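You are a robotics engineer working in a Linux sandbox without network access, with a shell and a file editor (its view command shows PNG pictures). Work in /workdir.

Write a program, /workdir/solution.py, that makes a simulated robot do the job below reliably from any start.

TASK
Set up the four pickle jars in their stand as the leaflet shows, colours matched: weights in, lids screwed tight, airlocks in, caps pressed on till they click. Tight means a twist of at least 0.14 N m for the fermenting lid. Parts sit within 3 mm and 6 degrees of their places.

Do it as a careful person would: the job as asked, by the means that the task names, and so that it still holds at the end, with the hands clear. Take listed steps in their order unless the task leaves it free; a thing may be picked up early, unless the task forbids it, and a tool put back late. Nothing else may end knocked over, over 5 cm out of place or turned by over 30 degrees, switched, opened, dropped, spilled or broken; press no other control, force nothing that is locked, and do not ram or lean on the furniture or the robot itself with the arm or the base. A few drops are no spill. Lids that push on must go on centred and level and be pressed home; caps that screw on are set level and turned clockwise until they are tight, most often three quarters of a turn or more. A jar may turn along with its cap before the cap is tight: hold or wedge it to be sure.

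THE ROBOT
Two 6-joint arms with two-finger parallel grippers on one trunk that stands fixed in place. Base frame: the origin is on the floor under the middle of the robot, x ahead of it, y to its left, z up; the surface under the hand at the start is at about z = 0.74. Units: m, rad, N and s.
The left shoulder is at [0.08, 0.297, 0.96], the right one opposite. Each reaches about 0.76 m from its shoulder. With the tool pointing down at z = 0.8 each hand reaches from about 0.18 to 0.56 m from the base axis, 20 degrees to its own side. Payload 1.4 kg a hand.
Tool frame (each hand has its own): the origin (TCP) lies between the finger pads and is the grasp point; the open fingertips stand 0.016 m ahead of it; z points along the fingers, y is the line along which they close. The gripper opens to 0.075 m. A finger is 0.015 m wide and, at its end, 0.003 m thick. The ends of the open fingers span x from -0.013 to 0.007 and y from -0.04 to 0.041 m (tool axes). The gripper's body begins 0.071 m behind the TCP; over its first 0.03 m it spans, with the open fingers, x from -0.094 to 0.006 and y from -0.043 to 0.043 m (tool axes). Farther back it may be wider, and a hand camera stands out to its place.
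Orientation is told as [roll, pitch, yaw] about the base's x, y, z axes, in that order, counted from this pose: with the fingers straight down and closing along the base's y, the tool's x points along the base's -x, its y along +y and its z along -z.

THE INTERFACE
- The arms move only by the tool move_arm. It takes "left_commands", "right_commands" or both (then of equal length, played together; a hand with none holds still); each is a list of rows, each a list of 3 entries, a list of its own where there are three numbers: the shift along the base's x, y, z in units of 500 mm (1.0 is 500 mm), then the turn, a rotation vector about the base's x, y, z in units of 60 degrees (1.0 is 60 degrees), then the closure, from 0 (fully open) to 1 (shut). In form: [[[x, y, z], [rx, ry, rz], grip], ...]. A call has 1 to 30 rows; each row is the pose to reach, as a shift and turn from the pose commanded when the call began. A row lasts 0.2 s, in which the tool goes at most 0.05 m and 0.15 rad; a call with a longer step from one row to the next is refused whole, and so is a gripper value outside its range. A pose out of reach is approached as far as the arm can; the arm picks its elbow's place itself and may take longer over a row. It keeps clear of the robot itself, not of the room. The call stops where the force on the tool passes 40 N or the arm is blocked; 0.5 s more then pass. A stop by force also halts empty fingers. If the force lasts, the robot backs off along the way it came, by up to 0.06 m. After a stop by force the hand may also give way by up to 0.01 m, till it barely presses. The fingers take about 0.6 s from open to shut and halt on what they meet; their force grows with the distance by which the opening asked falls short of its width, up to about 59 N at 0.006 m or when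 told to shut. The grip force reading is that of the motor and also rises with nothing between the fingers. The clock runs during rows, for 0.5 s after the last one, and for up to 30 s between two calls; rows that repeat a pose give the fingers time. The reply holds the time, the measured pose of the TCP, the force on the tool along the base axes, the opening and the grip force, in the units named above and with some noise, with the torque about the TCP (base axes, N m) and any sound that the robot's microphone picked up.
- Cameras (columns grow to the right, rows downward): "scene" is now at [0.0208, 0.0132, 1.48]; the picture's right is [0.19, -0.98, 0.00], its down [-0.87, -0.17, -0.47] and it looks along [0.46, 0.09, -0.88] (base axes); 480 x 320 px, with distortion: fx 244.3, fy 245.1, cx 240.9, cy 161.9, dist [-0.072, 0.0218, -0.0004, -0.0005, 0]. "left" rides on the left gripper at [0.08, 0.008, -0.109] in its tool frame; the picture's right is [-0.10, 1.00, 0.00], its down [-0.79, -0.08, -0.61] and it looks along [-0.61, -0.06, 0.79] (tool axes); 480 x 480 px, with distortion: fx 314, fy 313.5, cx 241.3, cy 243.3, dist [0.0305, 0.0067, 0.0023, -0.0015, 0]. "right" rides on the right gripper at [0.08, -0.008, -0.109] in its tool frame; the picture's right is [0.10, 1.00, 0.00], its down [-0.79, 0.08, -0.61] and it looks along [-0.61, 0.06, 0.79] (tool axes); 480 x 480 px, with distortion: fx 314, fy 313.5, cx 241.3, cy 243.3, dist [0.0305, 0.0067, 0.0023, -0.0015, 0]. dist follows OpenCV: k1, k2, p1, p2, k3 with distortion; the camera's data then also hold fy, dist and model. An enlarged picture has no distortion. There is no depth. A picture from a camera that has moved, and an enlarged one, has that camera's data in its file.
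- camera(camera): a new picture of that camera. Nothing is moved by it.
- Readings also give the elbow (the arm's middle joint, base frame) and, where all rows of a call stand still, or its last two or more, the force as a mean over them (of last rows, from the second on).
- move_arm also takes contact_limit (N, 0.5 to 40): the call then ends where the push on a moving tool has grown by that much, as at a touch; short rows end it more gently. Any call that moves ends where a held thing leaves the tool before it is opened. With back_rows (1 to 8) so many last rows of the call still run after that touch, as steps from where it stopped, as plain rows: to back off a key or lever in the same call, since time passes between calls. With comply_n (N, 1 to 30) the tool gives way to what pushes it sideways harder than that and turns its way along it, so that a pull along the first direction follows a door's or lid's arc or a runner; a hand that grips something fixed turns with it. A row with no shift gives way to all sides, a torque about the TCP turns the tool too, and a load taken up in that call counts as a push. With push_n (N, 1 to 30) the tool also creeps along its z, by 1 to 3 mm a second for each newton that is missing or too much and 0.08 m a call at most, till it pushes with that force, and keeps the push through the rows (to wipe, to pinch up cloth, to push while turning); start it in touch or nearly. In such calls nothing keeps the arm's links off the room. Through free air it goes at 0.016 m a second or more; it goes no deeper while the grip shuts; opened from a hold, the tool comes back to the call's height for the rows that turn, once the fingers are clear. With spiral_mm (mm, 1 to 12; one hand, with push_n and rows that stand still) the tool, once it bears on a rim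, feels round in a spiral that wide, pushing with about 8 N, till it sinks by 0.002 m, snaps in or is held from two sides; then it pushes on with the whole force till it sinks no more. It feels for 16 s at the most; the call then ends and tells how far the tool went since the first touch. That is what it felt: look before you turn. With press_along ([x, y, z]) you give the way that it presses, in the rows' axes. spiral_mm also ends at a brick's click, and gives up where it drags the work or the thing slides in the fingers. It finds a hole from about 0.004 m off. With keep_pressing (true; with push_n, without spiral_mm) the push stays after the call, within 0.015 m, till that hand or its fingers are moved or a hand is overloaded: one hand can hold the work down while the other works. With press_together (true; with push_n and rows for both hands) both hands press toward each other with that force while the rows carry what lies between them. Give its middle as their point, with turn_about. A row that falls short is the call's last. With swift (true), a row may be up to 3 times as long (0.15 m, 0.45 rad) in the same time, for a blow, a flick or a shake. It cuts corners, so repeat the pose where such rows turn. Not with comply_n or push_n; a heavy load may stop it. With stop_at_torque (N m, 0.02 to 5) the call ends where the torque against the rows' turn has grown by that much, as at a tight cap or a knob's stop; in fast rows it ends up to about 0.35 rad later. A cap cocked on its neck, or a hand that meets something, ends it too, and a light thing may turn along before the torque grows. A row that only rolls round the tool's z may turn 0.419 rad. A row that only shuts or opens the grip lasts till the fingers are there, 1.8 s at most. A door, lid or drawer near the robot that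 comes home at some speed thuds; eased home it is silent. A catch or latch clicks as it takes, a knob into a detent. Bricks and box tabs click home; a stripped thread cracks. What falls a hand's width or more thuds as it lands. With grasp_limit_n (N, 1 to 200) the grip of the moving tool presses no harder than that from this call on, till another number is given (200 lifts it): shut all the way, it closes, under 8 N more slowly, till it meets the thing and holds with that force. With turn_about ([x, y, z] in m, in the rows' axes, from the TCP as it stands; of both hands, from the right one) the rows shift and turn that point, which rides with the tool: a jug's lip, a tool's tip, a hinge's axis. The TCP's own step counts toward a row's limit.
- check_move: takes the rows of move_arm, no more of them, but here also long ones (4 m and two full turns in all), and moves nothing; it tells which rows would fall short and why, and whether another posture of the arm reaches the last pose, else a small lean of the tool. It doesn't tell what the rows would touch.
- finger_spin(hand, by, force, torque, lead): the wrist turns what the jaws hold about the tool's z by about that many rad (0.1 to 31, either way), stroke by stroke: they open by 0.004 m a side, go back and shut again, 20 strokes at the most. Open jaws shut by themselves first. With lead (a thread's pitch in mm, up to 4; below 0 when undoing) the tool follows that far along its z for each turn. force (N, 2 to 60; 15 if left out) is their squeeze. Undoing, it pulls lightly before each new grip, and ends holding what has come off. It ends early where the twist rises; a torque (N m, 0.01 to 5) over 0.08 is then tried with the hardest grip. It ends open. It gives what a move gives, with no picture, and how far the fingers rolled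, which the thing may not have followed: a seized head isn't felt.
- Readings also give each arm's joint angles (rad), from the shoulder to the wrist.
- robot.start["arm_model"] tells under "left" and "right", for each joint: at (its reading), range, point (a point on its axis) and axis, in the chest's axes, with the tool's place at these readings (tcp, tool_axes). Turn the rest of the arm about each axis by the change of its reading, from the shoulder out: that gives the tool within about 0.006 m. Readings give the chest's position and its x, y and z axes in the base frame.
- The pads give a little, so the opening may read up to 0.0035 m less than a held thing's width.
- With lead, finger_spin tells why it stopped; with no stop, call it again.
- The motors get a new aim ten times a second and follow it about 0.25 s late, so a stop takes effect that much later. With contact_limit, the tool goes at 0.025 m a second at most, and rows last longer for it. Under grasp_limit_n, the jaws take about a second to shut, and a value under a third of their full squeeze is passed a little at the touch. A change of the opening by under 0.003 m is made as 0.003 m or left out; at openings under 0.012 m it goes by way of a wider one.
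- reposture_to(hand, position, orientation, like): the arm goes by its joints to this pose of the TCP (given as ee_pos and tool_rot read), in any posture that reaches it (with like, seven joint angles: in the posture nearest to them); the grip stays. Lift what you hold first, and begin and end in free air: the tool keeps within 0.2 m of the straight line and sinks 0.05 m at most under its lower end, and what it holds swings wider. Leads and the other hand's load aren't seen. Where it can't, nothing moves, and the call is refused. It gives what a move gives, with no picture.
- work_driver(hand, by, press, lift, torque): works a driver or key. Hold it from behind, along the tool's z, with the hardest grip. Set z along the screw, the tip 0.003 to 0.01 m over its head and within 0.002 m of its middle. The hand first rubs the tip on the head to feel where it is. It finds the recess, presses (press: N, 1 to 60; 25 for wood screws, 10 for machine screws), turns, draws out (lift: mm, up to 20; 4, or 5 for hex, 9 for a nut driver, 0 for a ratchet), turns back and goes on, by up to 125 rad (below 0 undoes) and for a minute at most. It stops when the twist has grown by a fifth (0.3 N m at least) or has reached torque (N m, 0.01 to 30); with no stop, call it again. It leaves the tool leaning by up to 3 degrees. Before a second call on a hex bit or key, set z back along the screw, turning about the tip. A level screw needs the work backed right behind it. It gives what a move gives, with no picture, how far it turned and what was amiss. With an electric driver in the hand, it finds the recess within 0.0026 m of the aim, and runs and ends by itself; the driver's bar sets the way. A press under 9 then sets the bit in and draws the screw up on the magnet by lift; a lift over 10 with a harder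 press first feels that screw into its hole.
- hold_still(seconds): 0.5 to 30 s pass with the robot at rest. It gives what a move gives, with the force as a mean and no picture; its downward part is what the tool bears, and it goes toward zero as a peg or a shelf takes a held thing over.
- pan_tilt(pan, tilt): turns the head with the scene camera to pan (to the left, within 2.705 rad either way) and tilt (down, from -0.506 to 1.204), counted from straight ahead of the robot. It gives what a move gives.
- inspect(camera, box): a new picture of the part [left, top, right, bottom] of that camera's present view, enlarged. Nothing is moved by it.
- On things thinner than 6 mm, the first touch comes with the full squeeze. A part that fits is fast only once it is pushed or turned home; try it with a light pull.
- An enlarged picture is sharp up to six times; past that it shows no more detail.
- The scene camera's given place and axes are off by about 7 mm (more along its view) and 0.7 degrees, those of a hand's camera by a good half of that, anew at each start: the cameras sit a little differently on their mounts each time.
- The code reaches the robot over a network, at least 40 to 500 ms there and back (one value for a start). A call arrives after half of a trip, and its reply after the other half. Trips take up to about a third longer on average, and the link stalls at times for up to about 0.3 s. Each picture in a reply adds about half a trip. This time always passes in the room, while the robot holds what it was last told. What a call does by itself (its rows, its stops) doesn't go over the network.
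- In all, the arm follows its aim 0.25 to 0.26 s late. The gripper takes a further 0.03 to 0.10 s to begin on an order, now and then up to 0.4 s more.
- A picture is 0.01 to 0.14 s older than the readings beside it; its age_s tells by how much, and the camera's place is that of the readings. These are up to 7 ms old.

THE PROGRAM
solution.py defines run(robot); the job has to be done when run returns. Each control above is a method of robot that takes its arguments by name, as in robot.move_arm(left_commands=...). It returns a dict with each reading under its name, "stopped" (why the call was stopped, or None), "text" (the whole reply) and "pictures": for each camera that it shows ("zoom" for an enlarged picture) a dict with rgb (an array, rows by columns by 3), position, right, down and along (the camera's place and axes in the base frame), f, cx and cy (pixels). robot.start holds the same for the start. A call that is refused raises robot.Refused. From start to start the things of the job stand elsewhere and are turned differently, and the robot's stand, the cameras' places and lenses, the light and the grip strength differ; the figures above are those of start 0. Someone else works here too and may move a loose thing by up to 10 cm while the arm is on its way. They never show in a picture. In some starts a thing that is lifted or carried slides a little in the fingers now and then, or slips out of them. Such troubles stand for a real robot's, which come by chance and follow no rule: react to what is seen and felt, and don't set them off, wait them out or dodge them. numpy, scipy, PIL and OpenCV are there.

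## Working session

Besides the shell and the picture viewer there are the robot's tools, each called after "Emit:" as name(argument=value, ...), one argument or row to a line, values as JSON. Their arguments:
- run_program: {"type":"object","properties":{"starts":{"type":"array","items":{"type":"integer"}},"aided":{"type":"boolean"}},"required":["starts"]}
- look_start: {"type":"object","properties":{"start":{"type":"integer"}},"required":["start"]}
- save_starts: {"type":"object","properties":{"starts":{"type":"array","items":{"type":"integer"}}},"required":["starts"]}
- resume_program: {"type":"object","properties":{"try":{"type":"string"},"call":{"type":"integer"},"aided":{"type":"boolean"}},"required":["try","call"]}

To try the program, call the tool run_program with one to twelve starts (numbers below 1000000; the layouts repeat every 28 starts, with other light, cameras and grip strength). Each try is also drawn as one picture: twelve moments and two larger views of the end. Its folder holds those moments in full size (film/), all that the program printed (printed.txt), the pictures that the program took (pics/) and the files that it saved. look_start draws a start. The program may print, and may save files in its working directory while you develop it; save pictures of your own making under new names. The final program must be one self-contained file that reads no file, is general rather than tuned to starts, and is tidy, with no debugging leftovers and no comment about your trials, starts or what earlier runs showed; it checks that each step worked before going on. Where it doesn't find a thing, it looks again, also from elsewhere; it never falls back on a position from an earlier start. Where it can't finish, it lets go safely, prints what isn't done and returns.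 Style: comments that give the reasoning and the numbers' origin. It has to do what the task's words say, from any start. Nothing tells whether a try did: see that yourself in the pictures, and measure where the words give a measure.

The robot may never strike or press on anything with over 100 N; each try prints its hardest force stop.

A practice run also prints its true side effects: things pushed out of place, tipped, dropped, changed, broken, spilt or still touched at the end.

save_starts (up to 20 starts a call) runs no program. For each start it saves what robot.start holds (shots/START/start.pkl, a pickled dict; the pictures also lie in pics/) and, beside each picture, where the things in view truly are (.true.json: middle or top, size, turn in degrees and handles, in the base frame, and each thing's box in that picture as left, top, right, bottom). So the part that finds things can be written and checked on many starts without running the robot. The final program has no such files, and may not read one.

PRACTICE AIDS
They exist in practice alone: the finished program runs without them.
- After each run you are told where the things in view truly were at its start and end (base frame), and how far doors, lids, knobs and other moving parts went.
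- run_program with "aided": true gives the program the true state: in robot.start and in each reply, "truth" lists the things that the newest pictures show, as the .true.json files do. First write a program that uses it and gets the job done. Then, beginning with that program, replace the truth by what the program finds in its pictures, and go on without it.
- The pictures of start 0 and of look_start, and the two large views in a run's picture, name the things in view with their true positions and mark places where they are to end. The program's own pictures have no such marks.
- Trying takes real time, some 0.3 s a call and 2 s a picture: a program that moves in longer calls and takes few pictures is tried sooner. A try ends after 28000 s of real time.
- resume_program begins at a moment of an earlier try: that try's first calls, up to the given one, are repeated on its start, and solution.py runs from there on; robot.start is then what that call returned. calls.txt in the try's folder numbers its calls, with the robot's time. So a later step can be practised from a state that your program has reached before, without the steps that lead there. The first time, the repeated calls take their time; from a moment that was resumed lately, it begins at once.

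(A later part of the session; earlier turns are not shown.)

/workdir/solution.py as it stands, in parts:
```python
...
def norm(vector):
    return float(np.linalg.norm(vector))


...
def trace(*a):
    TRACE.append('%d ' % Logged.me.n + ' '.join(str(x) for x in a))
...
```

Emit:
run_program(
  starts=[347,339,336,343,10,13,18],
  aided=false,
)

```text
start 347: the program ran to its end; ended at 1494 s after 820 calls; force stops 0; side effects: none; picture: runs/047_start347/film.png
truly, at the start (base frame, m): pickle stand middle [0.516, -0.031, 0.753], turned -88.0 degrees; fermenting cabbage jar middle [0.635, -0.068, 0.787], turned 38.0 degrees; pickling weight middle [0.356, -0.031, 0.751], turned -141.0 degrees; airlock middle [0.706, 0.454, 0.777], turned -86.0 degrees; fermenting radish jar middle [0.342, 0.45, 0.787], turned 56.0 degrees; pickling weight middle [0.512, 0.398, 0.751], turned 105.0 degrees; airlock middle [0.583, 0.483, 0.777], turned 5.0 degrees; fermenting carrot jar middle [0.336, -0.24, 0.787], turned -118.0 degrees; pickling weight middle [0.334, 0.301, 0.751], turned 57.0 degrees; airlock middle [0.426, 0.396, 0.777], turned -120.0 degrees; fermenting beetroot jar middle [0.63, 0.152, 0.787], turned -142.0 degrees; pickling weight middle [0.76, 0.354, 0.751], turned 57.0 degrees; airlock middle [0.403, 0.039, 0.777], turned -16.0 degrees; fermenting lid middle [0.366, 0.118, 0.753], turned -146.0 degrees; airlock cap middle [0.485, -0.341, 0.746], turned 145.0 degrees; fermenting lid middle [0.582, -0.425, 0.753], turned -126.0 degrees
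truly, at the end (base frame, m): pickle stand middle [0.516, -0.032, 0.753], turned -88.0 degrees; fermenting cabbage jar middle [0.516, 0.103, 0.798], turned 12.0 degrees; fermenting radish jar middle [0.521, 0.013, 0.798], turned -33.0 degrees; pickling weight middle [0.52, 0.012, 0.832], turned 66.0 degrees; airlock middle [0.52, 0.013, 0.884], turned -46.0 degrees; fermenting carrot jar middle [0.523, -0.076, 0.798], turned 146.0 degrees; pickling weight middle [0.517, 0.106, 0.832], turned -11.0 degrees; airlock middle [0.516, 0.103, 0.884], turned -158.0 degrees; fermenting beetroot jar middle [0.526, -0.167, 0.798], turned 105.0 degrees; airlock middle [0.526, -0.167, 0.884], turned -45.0 degrees; fermenting lid middle [0.516, 0.103, 0.846], turned 75.0 degrees; airlock cap middle [0.485, -0.341, 0.746], turned 145.0 degrees; fermenting lid middle [0.521, 0.013, 0.846], turned 178.0 degrees; airlock cap middle [0.476, -0.459, 0.746], turned -37.0 degrees; fermenting lid middle [0.523, -0.076, 0.846], turned -173.0 degrees; airlock cap middle [0.306, -0.15, 0.746], turned -50.0 degrees
stopped in row 5 (right hand): the held thing left the tool; the commanded pose is now the measured one; looking again
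the weight is not where it should be; looking again
stopped in row 5 (left hand): the held thing left the tool; the commanded pose is now the measured one; looking again
cut

start 339: the program ran to its end; ended at 2046 s after 1057 calls; force stops 0; side effects: none; picture: runs/047_start339/film.png
truly, at the start (base frame, m): pickle stand middle [0.413, -0.077, 0.753], turned -91.0 degrees; fermenting cabbage jar middle [0.429, -0.345, 0.787], turned -116.0 degrees; pickling weight middle [0.44, 0.47, 0.751], turned 50.0 degrees; airlock middle [0.577, 0.199, 0.777], turned -142.0 degrees; fermenting radish jar middle [0.647, 0.332, 0.787], turned 131.0 degrees; pickling weight middle [0.582, 0.05, 0.751], turned -54.0 degrees; airlock middle [0.561, -0.055, 0.777], turned -158.0 degrees; fermenting carrot jar middle [0.554, -0.141, 0.787], turned -105.0 degrees; pickling weight middle [0.291, 0.405, 0.751], turned -101.0 degrees; airlock middle [0.274, 0.253, 0.777], turned 179.0 degrees; fermenting beetroot jar middle [0.434, 0.184, 0.787], turned -173.0 degrees; pickling weight middle [0.42, 0.301, 0.751], turned 101.0 degrees; airlock middle [0.31, 0.129, 0.777], turned 25.0 degrees; fermenting lid middle [0.302, -0.009, 0.753], turned -144.0 degrees; airlock cap middle [0.343, -0.43, 0.746], turned 64.0 degrees; fermenting lid middle [0.307, -0.244, 0.753], turned -90.0 degrees
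truly, at the end (base frame, m): pickle stand middle [0.413, -0.077, 0.753], turned -91.0 degrees; fermenting cabbage jar middle [0.42, 0.058, 0.798], turned -117.0 degrees; airlock middle [0.419, -0.032, 0.884], turned -175.0 degrees; fermenting radish jar middle [0.42, -0.032, 0.798], turned 45.0 degrees; pickling weight middle [0.415, -0.123, 0.832], turned -124.0 degrees; airlock middle [0.417, -0.213, 0.884], turned -180.0 degrees; fermenting carrot jar middle [0.417, -0.122, 0.798], turned -143.0 degrees; airlock middle [0.417, -0.122, 0.884], turned 133.0 degrees; fermenting beetroot jar middle [0.417, -0.213, 0.798], turned 85.0 degrees; pickling weight middle [0.421, 0.06, 0.832], turned 15.0 degrees; airlock middle [0.421, 0.059, 0.884], turned 25.0 degrees; fermenting lid middle [0.42, 0.058, 0.846], turned 62.0 degrees; airlock cap middle [0.417, -0.213, 0.919], turned 100.0 degrees; fermenting lid middle [0.42, -0.032, 0.846], turned 172.0 degrees; airlock cap middle [0.419, -0.032, 0.919], turned -114.0 degrees; fermenting lid middle [0.417, -0.122, 0.846], turned 46.0 degrees
All four jars are set up.

start 336: the program ran to its end; ended at 663 s after 439 calls; force stops 0; side effects: none; picture: runs/047_start336/film.png
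truly, at the start (base frame, m): pickle stand middle [0.457, 0.097, 0.753], turned -93.0 degrees; fermenting cabbage jar middle [0.578, 0.101, 0.787], turned 97.0 degrees; pickling weight middle [0.427, 0.581, 0.751], turned -12.0 degrees; fermenting radish jar middle [0.466, 0.429, 0.787], turned 147.0 degrees; pickling weight middle [0.3, 0.497, 0.751], turned -15.0 degrees; airlock middle [0.293, 0.286, 0.777], turned 55.0 degrees; fermenting carrot jar middle [0.37, -0.168, 0.787], turned -26.0 degrees; pickling weight middle [0.471, 0.353, 0.751], turned 93.0 degrees; airlock middle [0.608, 0.209, 0.777], turned -47.0 degrees; fermenting beetroot jar middle [0.622, 0.617, 0.787], turned 7.0 degrees; pickling weight middle [0.304, 0.39, 0.751], turned 87.0 degrees; airlock middle [0.484, 0.505, 0.777], turned 123.0 degrees; fermenting lid middle [0.324, 0.081, 0.753], turned -102.0 degrees; airlock cap middle [0.254, -0.192, 0.746], turned -57.0 degrees; fermenting lid middle [0.589, -0.058, 0.753], turned 152.0 degrees; airlock cap middle [0.474, -0.163, 0.746], turned 134.0 degrees
truly, at the end (base frame, m): pickle stand middle [0.457, 0.097, 0.753], turned -93.0 degrees; pickling weight middle [0.454, -0.04, 0.832], turned -82.0 degrees; airlock middle [0.634, 0.442, 0.777], turned -34.0 degrees; fermenting radish jar middle [0.465, 0.141, 0.798], turned 98.0 degrees; pickling weight middle [0.466, 0.14, 0.832], turned -71.0 degrees; airlock middle [0.293, 0.286, 0.777], turned 55.0 degrees; fermenting carrot jar middle [0.459, 0.052, 0.798], turned 2.0 degrees; pickling weight middle [0.459, 0.052, 0.832], turned 55.0 degrees; airlock middle [0.608, 0.209, 0.777], turned -47.0 degrees; fermenting beetroot jar middle [0.455, -0.039, 0.798], turned 34.0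 degrees; pickling weight middle [0.471, 0.231, 0.832], turned 49.0 degrees; airlock middle [0.484, 0.505, 0.777], turned 123.0 degrees; fermenting lid middle [0.324, 0.081, 0.753], turned -102.0 degrees; airlock cap middle [0.254, -0.192, 0.746], turned -57.0 degrees; fermenting lid middle [0.589, -0.058, 0.753], turned 152.0 degrees; airlock cap middle [0.474, -0.163, 0.746], turned 134.0 degrees
stopped in row 5 (left hand): the held thing left the tool; the commanded pose is now the measured one; looking again
no jar is found that can be brought to its place; looking again
cut

start 343: the program ran to its end; ended at 1022 s after 546 calls; force stops 0; side effects: none; picture: runs/047_start343/film.png
truly, at the start (base frame, m): pickle stand middle [0.422, 0.032, 0.753], turned -93.0 degrees; fermenting cabbage jar middle [0.551, -0.389, 0.787], turned 136.0 degrees; pickling weight middle [0.194, 0.19, 0.751], turned 172.0 degrees; airlock middle [0.313, 0.476, 0.777], turned -9.0 degrees; fermenting radish jar middle [0.634, 0.382, 0.787], turned 73.0 degrees; pickling weight middle [0.24, 0.422, 0.751], turned -1.0 degrees; airlock middle [0.443, 0.582, 0.777], turned -101.0 degrees; fermenting carrot jar middle [0.266, -0.355, 0.787], turned 129.0 degrees; pickling weight middle [0.436, 0.403, 0.751], turned -163.0 degrees; airlock middle [0.345, 0.385, 0.777], turned -46.0 degrees; fermenting beetroot jar middle [0.541, 0.083, 0.787], turned 84.0 degrees; pickling weight middle [0.228, 0.354, 0.751], turned -6.0 degrees; airlock middle [0.589, 0.152, 0.777], turned -121.0 degrees; fermenting lid middle [0.275, 0.178, 0.753], turned -9.0 degrees; airlock cap middle [0.522, -0.086, 0.746], turned 8.0 degrees; fermenting lid middle [0.285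, -0.157, 0.753], turned 105.0 degrees
truly, at the end (base frame, m): pickle stand middle [0.422, 0.032, 0.753], turned -93.0 degrees; fermenting cabbage jar middle [0.433, 0.166, 0.798], turned -162.0 degrees; pickling weight middle [0.424, -0.014, 0.832], turned 128.0 degrees; airlock middle [0.313, 0.476, 0.777], turned -9.0 degrees; fermenting radish jar middle [0.43, 0.077, 0.798], turned -31.0 degrees; pickling weight middle [0.428, 0.078, 0.832], turned -41.0 degrees; airlock middle [0.443, 0.582, 0.777], turned -101.0 degrees; fermenting carrot jar middle [0.425, -0.014, 0.798], turned 167.0 degrees; pickling weight middle [0.432, 0.165, 0.832], turned 160.0 degrees; airlock middle [0.345, 0.385, 0.777], turned -46.0 degrees; fermenting beetroot jar middle [0.42, -0.104, 0.798], turned 19.0 degrees; airlock middle [0.589, 0.152, 0.777], turned -121.0 degrees; fermenting lid middle [0.433, 0.166, 0.851], turned -40.0 degrees; airlock cap middle [0.522, -0.086, 0.746], turned 8.0 degrees; fermenting lid middle [0.43, 0.077, 0.846], turned 10.0 degrees; airlock cap middle [0.495, -0.304, 0.746], turned 83.0 degrees
the green lid is not where it should be; looking again
the airlock is not where it was; looking again
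cut

start 10: the program ran to its end; ended at 342 s after 140 calls; force stops 0; side effects: none; picture: runs/047_start10/film.png
truly, at the start (base frame, m): pickle stand middle [0.462, 0.042, 0.753], turned -92.0 degrees; fermenting cabbage jar middle [0.353, -0.192, 0.787], turned 113.0 degrees; pickling weight middle [0.588, 0.155, 0.751], turned 44.0 degrees; airlock middle [0.383, 0.445, 0.777], turned 150.0 degrees; fermenting radish jar middle [0.3, 0.425, 0.787], turned 11.0 degrees; pickling weight middle [0.359, 0.174, 0.751], turned -180.0 degrees; airlock middle [0.514, 0.345, 0.777], turned 109.0 degrees; fermenting carrot jar middle [0.479, -0.336, 0.787], turned -97.0 degrees; pickling weight middle [0.477, 0.524, 0.751], turned 119.0 degrees; airlock middle [0.705, 0.408, 0.777], turned -6.0 degrees; fermenting beetroot jar middle [0.57, 0.058, 0.787], turned 85.0 degrees; pickling weight middle [0.29, 0.212, 0.751], turned -141.0 degrees; airlock middle [0.638, 0.375, 0.777], turned -42.0 degrees; fermenting lid middle [0.256, -0.318, 0.753], turned 118.0 degrees; airlock cap middle [0.398, -0.272, 0.746], turned 170.0 degrees; fermenting lid middle [0.336, -0.43, 0.753], turned -59.0 degrees
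truly, at the end (base frame, m): pickle stand middle [0.462, 0.042, 0.753], turned -92.0 degrees; fermenting cabbage jar middle [0.353, -0.192, 0.787], turned 113.0 degrees; pickling weight middle [0.588, 0.155, 0.751], turned 44.0 degrees; airlock middle [0.31, 0.053, 0.777], turned 14.0 degrees; fermenting radish jar middle [0.3, 0.425, 0.787], turned 11.0 degrees; pickling weight middle [0.359, 0.174, 0.751], turned -180.0 degrees; airlock middle [0.514, 0.345, 0.777], turned 109.0 degrees; fermenting carrot jar middle [0.479, -0.336, 0.787], turned -97.0 degrees; pickling weight middle [0.477, 0.524, 0.751], turned 119.0 degrees; airlock middle [0.705, 0.408, 0.777], turned -6.0 degrees; fermenting beetroot jar middle [0.57, 0.058, 0.787], turned 85.0 degrees; pickling weight middle [0.29, 0.212, 0.751], turned -141.0 degrees; airlock middle [0.638, 0.375, 0.777], turned -42.0 degrees; fermenting lid middle [0.256, -0.318, 0.753], turned 118.0 degrees; airlock cap middle [0.398, -0.272, 0.746], turned 170.0 degrees; fermenting lid middle [0.336, -0.43, 0.753], turned -59.0 degrees
belief (array([0.345, 0.348, 0.777]), np.False_, 140)
the grip on the airlock is 0 mm wide
belief (array([0.351, 0.358, 0.755]), np.True_, 61)
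carried to [0.306 0.045 0.777] False

start 13: the program ran to its end; ended at 383 s after 140 calls; force stops 0; side effects: none; picture: runs/047_start13/film.png
truly, at the start (base frame, m): pickle stand middle [0.474, -0.081, 0.753], turned -91.0 degrees; fermenting cabbage jar middle [0.496, -0.34, 0.787], turned 82.0 degrees; pickling weight middle [0.644, 0.193, 0.751], turned 10.0 degrees; airlock middle [0.514, 0.373, 0.777], turned -92.0 degrees; fermenting radish jar middle [0.301, 0.471, 0.787], turned -161.0 degrees; pickling weight middle [0.597, 0.106, 0.751], turned 63.0 degrees; airlock middle [0.659, 0.326, 0.777], turned -163.0 degrees; fermenting carrot jar middle [0.329, -0.387, 0.787], turned -151.0 degrees; pickling weight middle [0.448, 0.425, 0.751], turned -34.0 degrees; airlock middle [0.323, 0.004, 0.777], turned 6.0 degrees; fermenting beetroot jar middle [0.455, 0.214, 0.787], turned 142.0 degrees; pickling weight middle [0.454, 0.303, 0.751], turned 161.0 degrees; fermenting lid middle [0.605, -0.014, 0.753], turned 42.0 degrees; airlock cap middle [0.367, -0.183, 0.746], turned -5.0 degrees; fermenting lid middle [0.282, -0.256, 0.753], turned 108.0 degrees; airlock cap middle [0.569, -0.148, 0.746], turned 57.0 degrees
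truly, at the end (base frame, m): pickle stand middle [0.474, -0.081, 0.753], turned -91.0 degrees; fermenting cabbage jar middle [0.496, -0.34, 0.787], turned 82.0 degrees; pickling weight middle [0.644, 0.193, 0.751], turned 10.0 degrees; airlock middle [0.514, 0.373, 0.777], turned -92.0 degrees; fermenting radish jar middle [0.301, 0.471, 0.787], turned -161.0 degrees; pickling weight middle [0.597, 0.106, 0.751], turned 63.0 degrees; airlock middle [0.659, 0.326, 0.777], turned -163.0 degrees; fermenting carrot jar middle [0.329, -0.387, 0.787], turned -151.0 degrees; pickling weight middle [0.448, 0.425, 0.751], turned -34.0 degrees; airlock middle [0.346, -0.013, 0.755], turned -136.0 degrees; fermenting beetroot jar middle [0.455, 0.214, 0.787], turned 142.0 degrees; pickling weight middle [0.454, 0.303, 0.751], turned 161.0 degrees; airlock middle [0.58, 0.456, 0.777], turned 102.0 degrees; fermenting lid middle [0.605, -0.014, 0.753], turned 42.0 degrees; airlock cap middle [0.367, -0.183, 0.746], turned -5.0 degrees; fermenting lid middle [0.282, -0.256, 0.753], turned 108.0 degrees
belief (array([ 0.325, -0.2  ,  0.777]), np.False_, -125)
the grip on the airlock is 1 mm wide
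belief (array([ 0.337, -0.213,  0.755]), np.True_, -45)
carried to [ 0.348 -0.017  0.755] True

start 18: the program ran to its end; ended at 206 s after 93 calls; force stops 0; side effects: none; picture: runs/047_start18/film.png
truly, at the start (base frame, m): pickle stand middle [0.395, -0.045, 0.753], turned -86.0 degrees; fermenting cabbage jar middle [0.253, -0.374, 0.787], turned -171.0 degrees; pickling weight middle [0.377, 0.345, 0.751], turned 104.0 degrees; airlock middle [0.458, 0.394, 0.777], turned -26.0 degrees; fermenting radish jar middle [0.604, 0.281, 0.787], turned 16.0 degrees; pickling weight middle [0.247, 0.349, 0.751], turned -161.0 degrees; airlock middle [0.522, 0.083, 0.777], turned 115.0 degrees; fermenting carrot jar middle [0.497, -0.423, 0.787], turned 131.0 degrees; pickling weight middle [0.259, 0.424, 0.751], turned -25.0 degrees; airlock middle [0.558, -0.031, 0.777], turned -129.0 degrees; fermenting beetroot jar middle [0.346, 0.208, 0.787], turned 170.0 degrees; pickling weight middle [0.256, 0.206, 0.751], turned 137.0 degrees; fermenting lid middle [0.208, -0.175, 0.753], turned -5.0 degrees; airlock cap middle [0.526, -0.18, 0.746], turned 69.0 degrees; fermenting lid middle [0.262, -0.285, 0.753], turned -81.0 degrees; airlock cap middle [0.446, -0.287, 0.746], turned 171.0 degrees
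truly, at the end (base frame, m): pickle stand middle [0.395, -0.045, 0.753], turned -86.0 degrees; fermenting cabbage jar middle [0.253, -0.374, 0.787], turned -171.0 degrees; pickling weight middle [0.377, 0.345, 0.751], turned 104.0 degrees; airlock middle [0.423, 0.442, 0.755], turned 45.0 degrees; fermenting radish jar middle [0.604, 0.281, 0.787], turned 16.0 degrees; pickling weight middle [0.247, 0.349, 0.751], turned -161.0 degrees; airlock middle [0.522, 0.083, 0.777], turned 115.0 degrees; fermenting carrot jar middle [0.497, -0.423, 0.787], turned 131.0 degrees; pickling weight middle [0.259, 0.424, 0.751], turned -25.0 degrees; airlock middle [0.558, -0.031, 0.777], turned -129.0 degrees; fermenting beetroot jar middle [0.346, 0.208, 0.787], turned 170.0 degrees; pickling weight middle [0.256, 0.206, 0.751], turned 137.0 degrees; airlock middle [0.656, 0.373, 0.777], turned -123.0 degrees; fermenting lid middle [0.208, -0.175, 0.753], turned -5.0 degrees; airlock cap middle [0.526, -0.18, 0.746], turned 69.0 degrees; fermenting lid middle [0.262, -0.285, 0.753], turned -81.0 degrees
belief (array([0.367, 0.512, 0.755]), np.True_, 88)
carried to [0.424 0.448 0.754] True
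```

```bash
cd /workdir; cat > /tmp/a.py <<'E'
import re,sys,numpy as np
for d in sys.argv[1:]:
    rows=[]; stops=[]; S=[]; n=0; hand=None
    for l in open(f'runs/{d}/trace.txt'):
        if ' STOP ' in l: stops.append((int(l.split()[0]),'L' if 'left hand' in l else 'R'))
        m=re.match(r'(\d+) +drive (\w+) (\d+) short \[(.*?)\] xyz \[(.*?)\]',l)
        if m:
            hand=m[2]; n=n+1 if int(m[3])<=3 else 0
            if int(m[3])>8: rows.append((int(m[1]),m[2],np.array(m[4].split(),float),np.array(m[5].split(),float)))
        m=re.match(r'(\d+) +settled \[(.*?)\]',l)
        if m: S.append((int(m[1]),hand[0],n,round(float(np.linalg.norm(np.array(m[2].split(),float)[:3])),1))); n=0
    print(d,stops,'settles',len(S),'mean its',np.mean([s[2] for s in S]).round(1),'bad',[s for s in S if s[3]>3.2 or s[2]>=8])
    ks=[0]+[s[0] for s in stops]+[1e9]
    for hand in ('left','right'):
        print('  ',hand,[(len(x),np.median(x,0).round(0).tolist()) for a,b in zip(ks,ks[1:]) for x in [[r[2] for r in rows if r[1]==hand and a<r[0]<b]] if len(x)>2])
E
python3 - 047_start347 047_start339 047_start336 047_start343 < /tmp/a.py
```

```text
047_start347 [(113, 'R'), (326, 'L')] settles 51 mean its 3.1 bad [(61, 'r', 10, 3.5), (213, 'l', 10, 5.9), (223, 'l', 9, 3.0), (257, 'r', 10, 2.7), (309, 'l', 9, 1.5), (353, 'l', 8, 1.2), (555, 'r', 10, 1.1), (640, 'l', 10, 1.9), (734, 'l', 10, 2.0), (809, 'l', 9, 2.8)]
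   left [(11, [1.0, -2.0, 6.0, 0.0, 0.0, 2.0]), (13, [2.0, -12.0, 8.0, -1.0, 4.0, 4.0]), (41, [-1.0, -2.0, -1.0, 0.0, 0.0, -4.0])]
   right [(11, [0.0, 2.0, -4.0, 1.0, 1.0, -1.0]), (8, [0.0, 0.0, -5.0, 3.0, 0.0, 2.0]), (41, [1.0, -2.0, 0.0, 2.0, 0.0, 4.0])]
047_start339 [] settles 65 mean its 3.4 bad [(63, 'r', 10, 6.2), (87, 'r', 2, 3.3), (120, 'l', 10, 1.0), (218, 'l', 10, 1.9), (265, 'l', 10, 0.7), (597, 'l', 10, 3.7), (669, 'l', 3, 3.8), (684, 'l', 10, 2.8), (723, 'l', 10, 1.8), (760, 'r', 8, 0.6), (832, 'r', 9, 0.9), (885, 'r', 10, 1.8), (1020, 'l', 10, 1.6)]
   left [(65, [-2.0, 0.0, -5.0, 1.0, -1.0, -3.0])]
   right [(64, [1.0, 0.0, -3.0, 2.0, 1.0, 2.0])]
047_start336 [(135, 'L')] settles 24 mean its 4.5 bad [(198, 'l', 9, 3.5), (234, 'r', 9, 2.6), (277, 'r', 10, 1.6), (329, 'l', 8, 1.4), (361, 'l', 10, 1.1), (398, 'l', 10, 1.4)]
   left [(15, [0.0, 0.0, -3.0, 3.0, 0.0, 1.0]), (23, [0.0, -1.0, -2.0, 1.0, -1.0, 0.0])]
   right [(11, [0.0, 1.0, -5.0, 1.0, 0.0, 0.0]), (12, [-0.0, -0.0, -1.0, 6.0, -1.0, 1.0])]
047_start343 [] settles 34 mean its 2.8 bad [(61, 'r', 10, 2.5), (87, 'l', 2, 4.2), (206, 'l', 10, 1.1), (271, 'l', 8, 0.6), (366, 'r', 10, 1.7)]
   left [(50, [1.0, -4.0, 2.0, -1.0, 3.0, 1.0])]
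   right [(32, [0.0, -1.0, -2.0, 1.0, -0.0, 4.0])]
```

```bash
cd /workdir && cat src/g_control.py && cat tr.sh && ls
```

```text
# ------------------------------------------------------------------------------------------------
# Moving an arm. Its joints are soft springs with friction, so each command is the wanted angle,
# plus the lag that friction will cause, plus the wind-up that gives a wanted force.
# ------------------------------------------------------------------------------------------------

STIFFNESS = np.array([80.0, 80, 80, 10, 10, 10])  # N m per rad, from pressing on the table
# From moves in free air: how far each joint stops short (rad, and rad per N m that it bears), and how exactly.
LAG, LAG_PER_TORQUE = np.array([3, 2.5, 1.5, 5, 3, 2.5]) * 1e-3, 1.1e-3
SCATTER = np.array([1.5, 3, 4, 4, 2, 2]) * 1e-3
# How far (m) the command may lie off the tool when a call ends; beyond, the robot calls the arm blocked.
STILL_STRAY, TURNING_STRAY = 0.08, 0.13
SUBSETS = [list(some) for count in range(1, 7) for some in itertools.combinations(range(6), count)]


class Mishap(Exception):
    """A step did not go as planned; the job looks again and goes on from what it finds."""


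class NoWay(Mishap):
    """There is no free way to a pose; nothing has moved."""


class Stuck(Exception):
    """An arm does not come free; the job has to end."""


class Arm(ArmModel):
    def __init__(self, world, hand, reading):
        super().__init__(world.belief, hand, reading)
        self.world, self.aim, self.aim_known = world, self.read_pose(reading), True
        self.command, self.closure, self.push, self.sounds = self.q, 0.0, 0.0, ""
        self.held = self.grasp = None
        self.point = np.zeros(3)  # where, in the tool's frame, loads and pushes act
        self.slant = 0.0  # how far a push may lean away from the wrist: newtons outward for each one down
        self.way = np.zeros(6)  # from -1 to 1: which way each joint is leaning on its friction
        self.friction = np.ones(6)  # of each joint, against the usual

    def send(self, commands, **options):
        """Play these joint commands, a row each, with more rows where a step would be too long."""
        poses, last = [], self.aim
        for command in commands:
            step = last.twist_to(Posture(self.hand, command).tool)
            parts = int(max(norm(step[:3]) / 0.042, norm(step[3:]) / 0.13)) + 1  # within a row's 0.05 m and 0.15 rad
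            poses += [last.nudged(step * (i + 1) / parts) for i in range(parts)]
            last = poses[-1]
        self.command = commands[-1]
        for first in range(0, len(poses), 30):
            twists = [self.aim.twist_to(pose) for pose in poses[first:first + 30]]
            rows = [[list(twist[:3] / 0.5), list(twist[3:] / (60 * DEG)), self.closure] for twist in twists]
            reply = self.world.robot.move_arm(**{self.hand + "_commands": rows}, **options)
            self.world.read(reply)
            self.aim = self.aim.nudged(twists[-1])
            self.sounds += str(reply.get("heard", ""))
            if reply["stopped"] or "out of reach" in reply["text"]:
                trace("STOP", reply["stopped"], self.width, self.force)
                self.aim, self.command, self.aim_known = self.read_pose(reply), self.q, False
                self.way[:] = self.push = self.slant = 0.0
                raise Mishap(reply["stopped"] or f"a pose was out of the {self.hand} arm's reach")

    def wind_up(self, q, push):
        """What the joints need beyond q to bear the load, and to push down with so many newtons."""
        posture = Posture(self.hand, q)
        point = posture.tool(self.point)
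        lever = point - posture.points[3]
        outward = unit(lever * [1, 1, 0]) * min(self.slant, norm(lever[:2]) / max(-lever[2], 0.01))
        return (self.load * UP + push * (outward - UP)) @ posture.slopes(point)[:3] / STIFFNESS

    def most_push(self, stray):
        """The push at which the command lies so far off the tool."""
        off = Posture(self.hand, self.q + self.wind_up(self.q, 20.0)).tool.p - Posture(self.hand, self.q).tool.p
        return 20.0 * stray / norm(off)

    def pushes(self, force, stray, rows=0):
        """A push for each row: by 3 N a row to force, held for a moment, then eased to what may last."""
        change = 3.0 * np.arange(1, 1 + max(rows, int(abs(force - self.push) / 3) + 1 + 2 * (force > 0)))
        easing = np.arange(force - 3, self.most_push(stray) - 3, -3.0)
        return np.r_[self.push + np.clip(force - self.push, -change, change), easing]

    def paced(self, rows, most):
        """Rows are put in between where shoulder or elbow would turn by over most (rad), since they lag unevenly.
        An elbow that is straightened fast sets the whole arm swinging, so that is done slowly."""
        rows = np.vstack([np.r_[self.q, self.push], rows])
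        stretching, paced = rows[:, 2].min() < STRETCHED, []
        for a, b in zip(rows, rows[1:]):
            elbow = 0.035 if stretching and min(a[2], b[2]) < 1.0 else most
            paced += list(np.linspace(a, b, 2 + int(max(abs(b[1] - a[1]) / most, abs(b[2] - a[2]) / elbow)))[1:])
        return paced

    def drive(self, path, push=0.0, free=True, most=0.15):
        """Go through these joint readings. In free air, where the arm ends tells its friction."""
        commands, last = [], self.q
        for row in self.paced(np.c_[path, np.broadcast_to(push, len(path))], most):
            q, self.push = row[:6], row[6]
            self.way = np.clip(self.way + (q - last) / 0.002, -1, 1)
            lag = LAG + LAG_PER_TORQUE * np.abs(Posture(self.hand, q).gravity(self.load))
            commands.append(np.clip(q + self.way * self.friction * lag + self.wind_up(q, self.push), END_LOW, END_HIGH))
            last = q
        record("from", self.hand, self.q, np.array(path), np.array(commands), self.load, push, free)
        self.send(commands + commands[-1:])
        self.slant *= self.push > 0
        record("to", self.hand, self.q, self.force, self.torque, self.way.copy())
        if free:
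            short = np.clip((last - self.q) * np.trunc(self.way) / lag, -1, 1)
            self.friction = np.clip(self.friction + 0.1 * short, 0.5, 2.0)
        trace("  drive", self.hand, len(commands), "short", np.round((last - self.q) * 1e3), "xyz", np.round((Posture(self.hand, last).tool.p - Posture(self.hand, self.q).tool.p) * 1e3, 1), "F", self.force, self.torque, "w", self.width, self.sounds)

    def follow(self, tools, **options):
        self.drive([self.joints(tool) for tool in tools], **options)

    def glide(self, goal, pace=0.012, **options):
        """A short, straight move of the tool, slower at both ends."""
        twist = self.tool.twist_to(goal)
        parts = eased(max(norm(twist[:3]) / pace, norm(twist[3:]) / 0.08))
        self.follow([self.tool.nudged(twist * part) for part in parts], most=5 * pace, **options)

    def shift(self, by, **options):
        self.glide(self.tool.moved(by), **options)

    def settle(self, local, goal, across, upright=0.002):
        """Bring a frame that rides with the tool (local) to goal, within across (m) sideways.

        A joint that slips stops a little anywhere, so only those are moved that gain more than they add."""
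        goal = self.attainable(goal @ local.inv()) @ local
        scale = 1 / np.array([across, across, upright, DEG, DEG, 3 * DEG])
        for _ in range(9):
            now = self.tool @ local
            error = scale * now.twist_to(goal)
            if norm(error) < 1.3:
                break
            slopes = scale[:, None] * self.posture.slopes(self.base.inv()(now.p))
            best, least = None, error @ error
            for some in SUBSETS:
                step = np.zeros(6)
                step[some] = np.linalg.lstsq(slopes[:, some], error, rcond=None)[0]
                cost = (norm(error - slopes @ step) ** 2 + norm(slopes[:, some] * SCATTER[some]) ** 2
                        + step @ step / 0.05 ** 2)
                if cost < least:
                    best, least = step, cost
            if best is None:
                break
            self.way = np.sign(best)
            self.drive([self.q + best])
            if self.q[2] < STRETCHED:  # it may swing for a while
                self.rest(2.5)
        trace("  settled", np.round((self.tool @ local).twist_to(goal) * ([1e3] * 3 + [57] * 3), 1))

    def press(self, force):
        """Push straight down from where the tool is with so many newtons."""
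        self.way[:] = 0
        pushes = self.pushes(force, STILL_STRAY)
        self.drive([self.q] * len(pushes), push=pushes, free=False)

    def sink(self, force, most):
        """Push down until the tool goes no deeper, or by most (m); going down uses the wind-up, so it is renewed."""
        floor = self.tool.p[2] - most
        for _ in range(5):
            height = self.tool.p[2]
            self.press(force)
            if height - self.tool.p[2] < 0.001 or self.tool.p[2] < floor:
                break

    def rest(self, seconds):
        self.world.read(self.world.robot.hold_still(seconds=seconds))

    def open_to(self, width):
        self.closure = float(np.clip(1 - width / FULL_WIDTH, 0, 1))
        self.send([self.command] * 3)

    def grip(self, force):
        self.closure = 1.0
        self.send([self.command] * 7, grasp_limit_n=force)

    def heard_click(self):
        return "snap" in self.sounds or "click" in self.sounds

    def find_aim(self):
        """After a stop, the commanded pose is known only roughly; a move by joints sets it anew."""
        if not self.aim_known:
            self.aim = Posture(self.hand, self.q).tool
            angles = Rotation.from_matrix(self.aim.R @ TOOL_DOWN).as_euler("xyz")
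            reply = self.world.robot.reposture_to(hand=self.hand, position=list(self.aim.p), orientation=list(angles))
            self.world.read(reply)
            self.aim_known = True


def eased(steps):
    """Shares of a way, about that many, closer together at both ends."""
    count = int(np.ceil(steps * 1.3 + 0.5))
    part = np.arange(1, count + 1) / count
    return part - 0.6 * np.sin(2 * np.pi * part) / (2 * np.pi) * (count > 2)
#!/bin/bash
# tr.sh run from to [pattern]: trace lines of these calls
awk -v a=$2 -v b=$3 '$1+0>=a && $1+0<=b' runs/$1/trace.txt | grep -v " cand " | grep -- "${4:-.}" | tr -s ' ' | cut -c1-${W:-170}
am.py
am2.py
am3.py
ba.py
dev.py
devlib.py
dv.py
e1.py
e2.py
e3.py
e4.py
ed.py
endv.py
ev.py
exp.py
fk.py
flip.py
fr.py
hb.py
kin.py
lagfit.py
lint.py
mc.py
mg.py
mk.py
mk.sh
mont.py
ov.py
pan.py
pathchk.py
pc.py
pics
rect.py
runs
shots
sn.py
solution.py
src
src_020
src_021
src_026
src_028
src_030
src_033
src_035
src_045
start0
t1.py
t10.py
t11.py
t12.py
t13.py
t2.py
t3.py
t4.py
t5.py
t6.py
t7.py
t8.py
t9.py
tb.py
tb2.py
tmp
tr.sh
ts.py
view.py
wb.py
why.py
x1.py
x2.py
x3.py
x4.py
xd.py
xf.py
xg.py
xl.py
xp.py
xs.py
xt.py
zv.py
```

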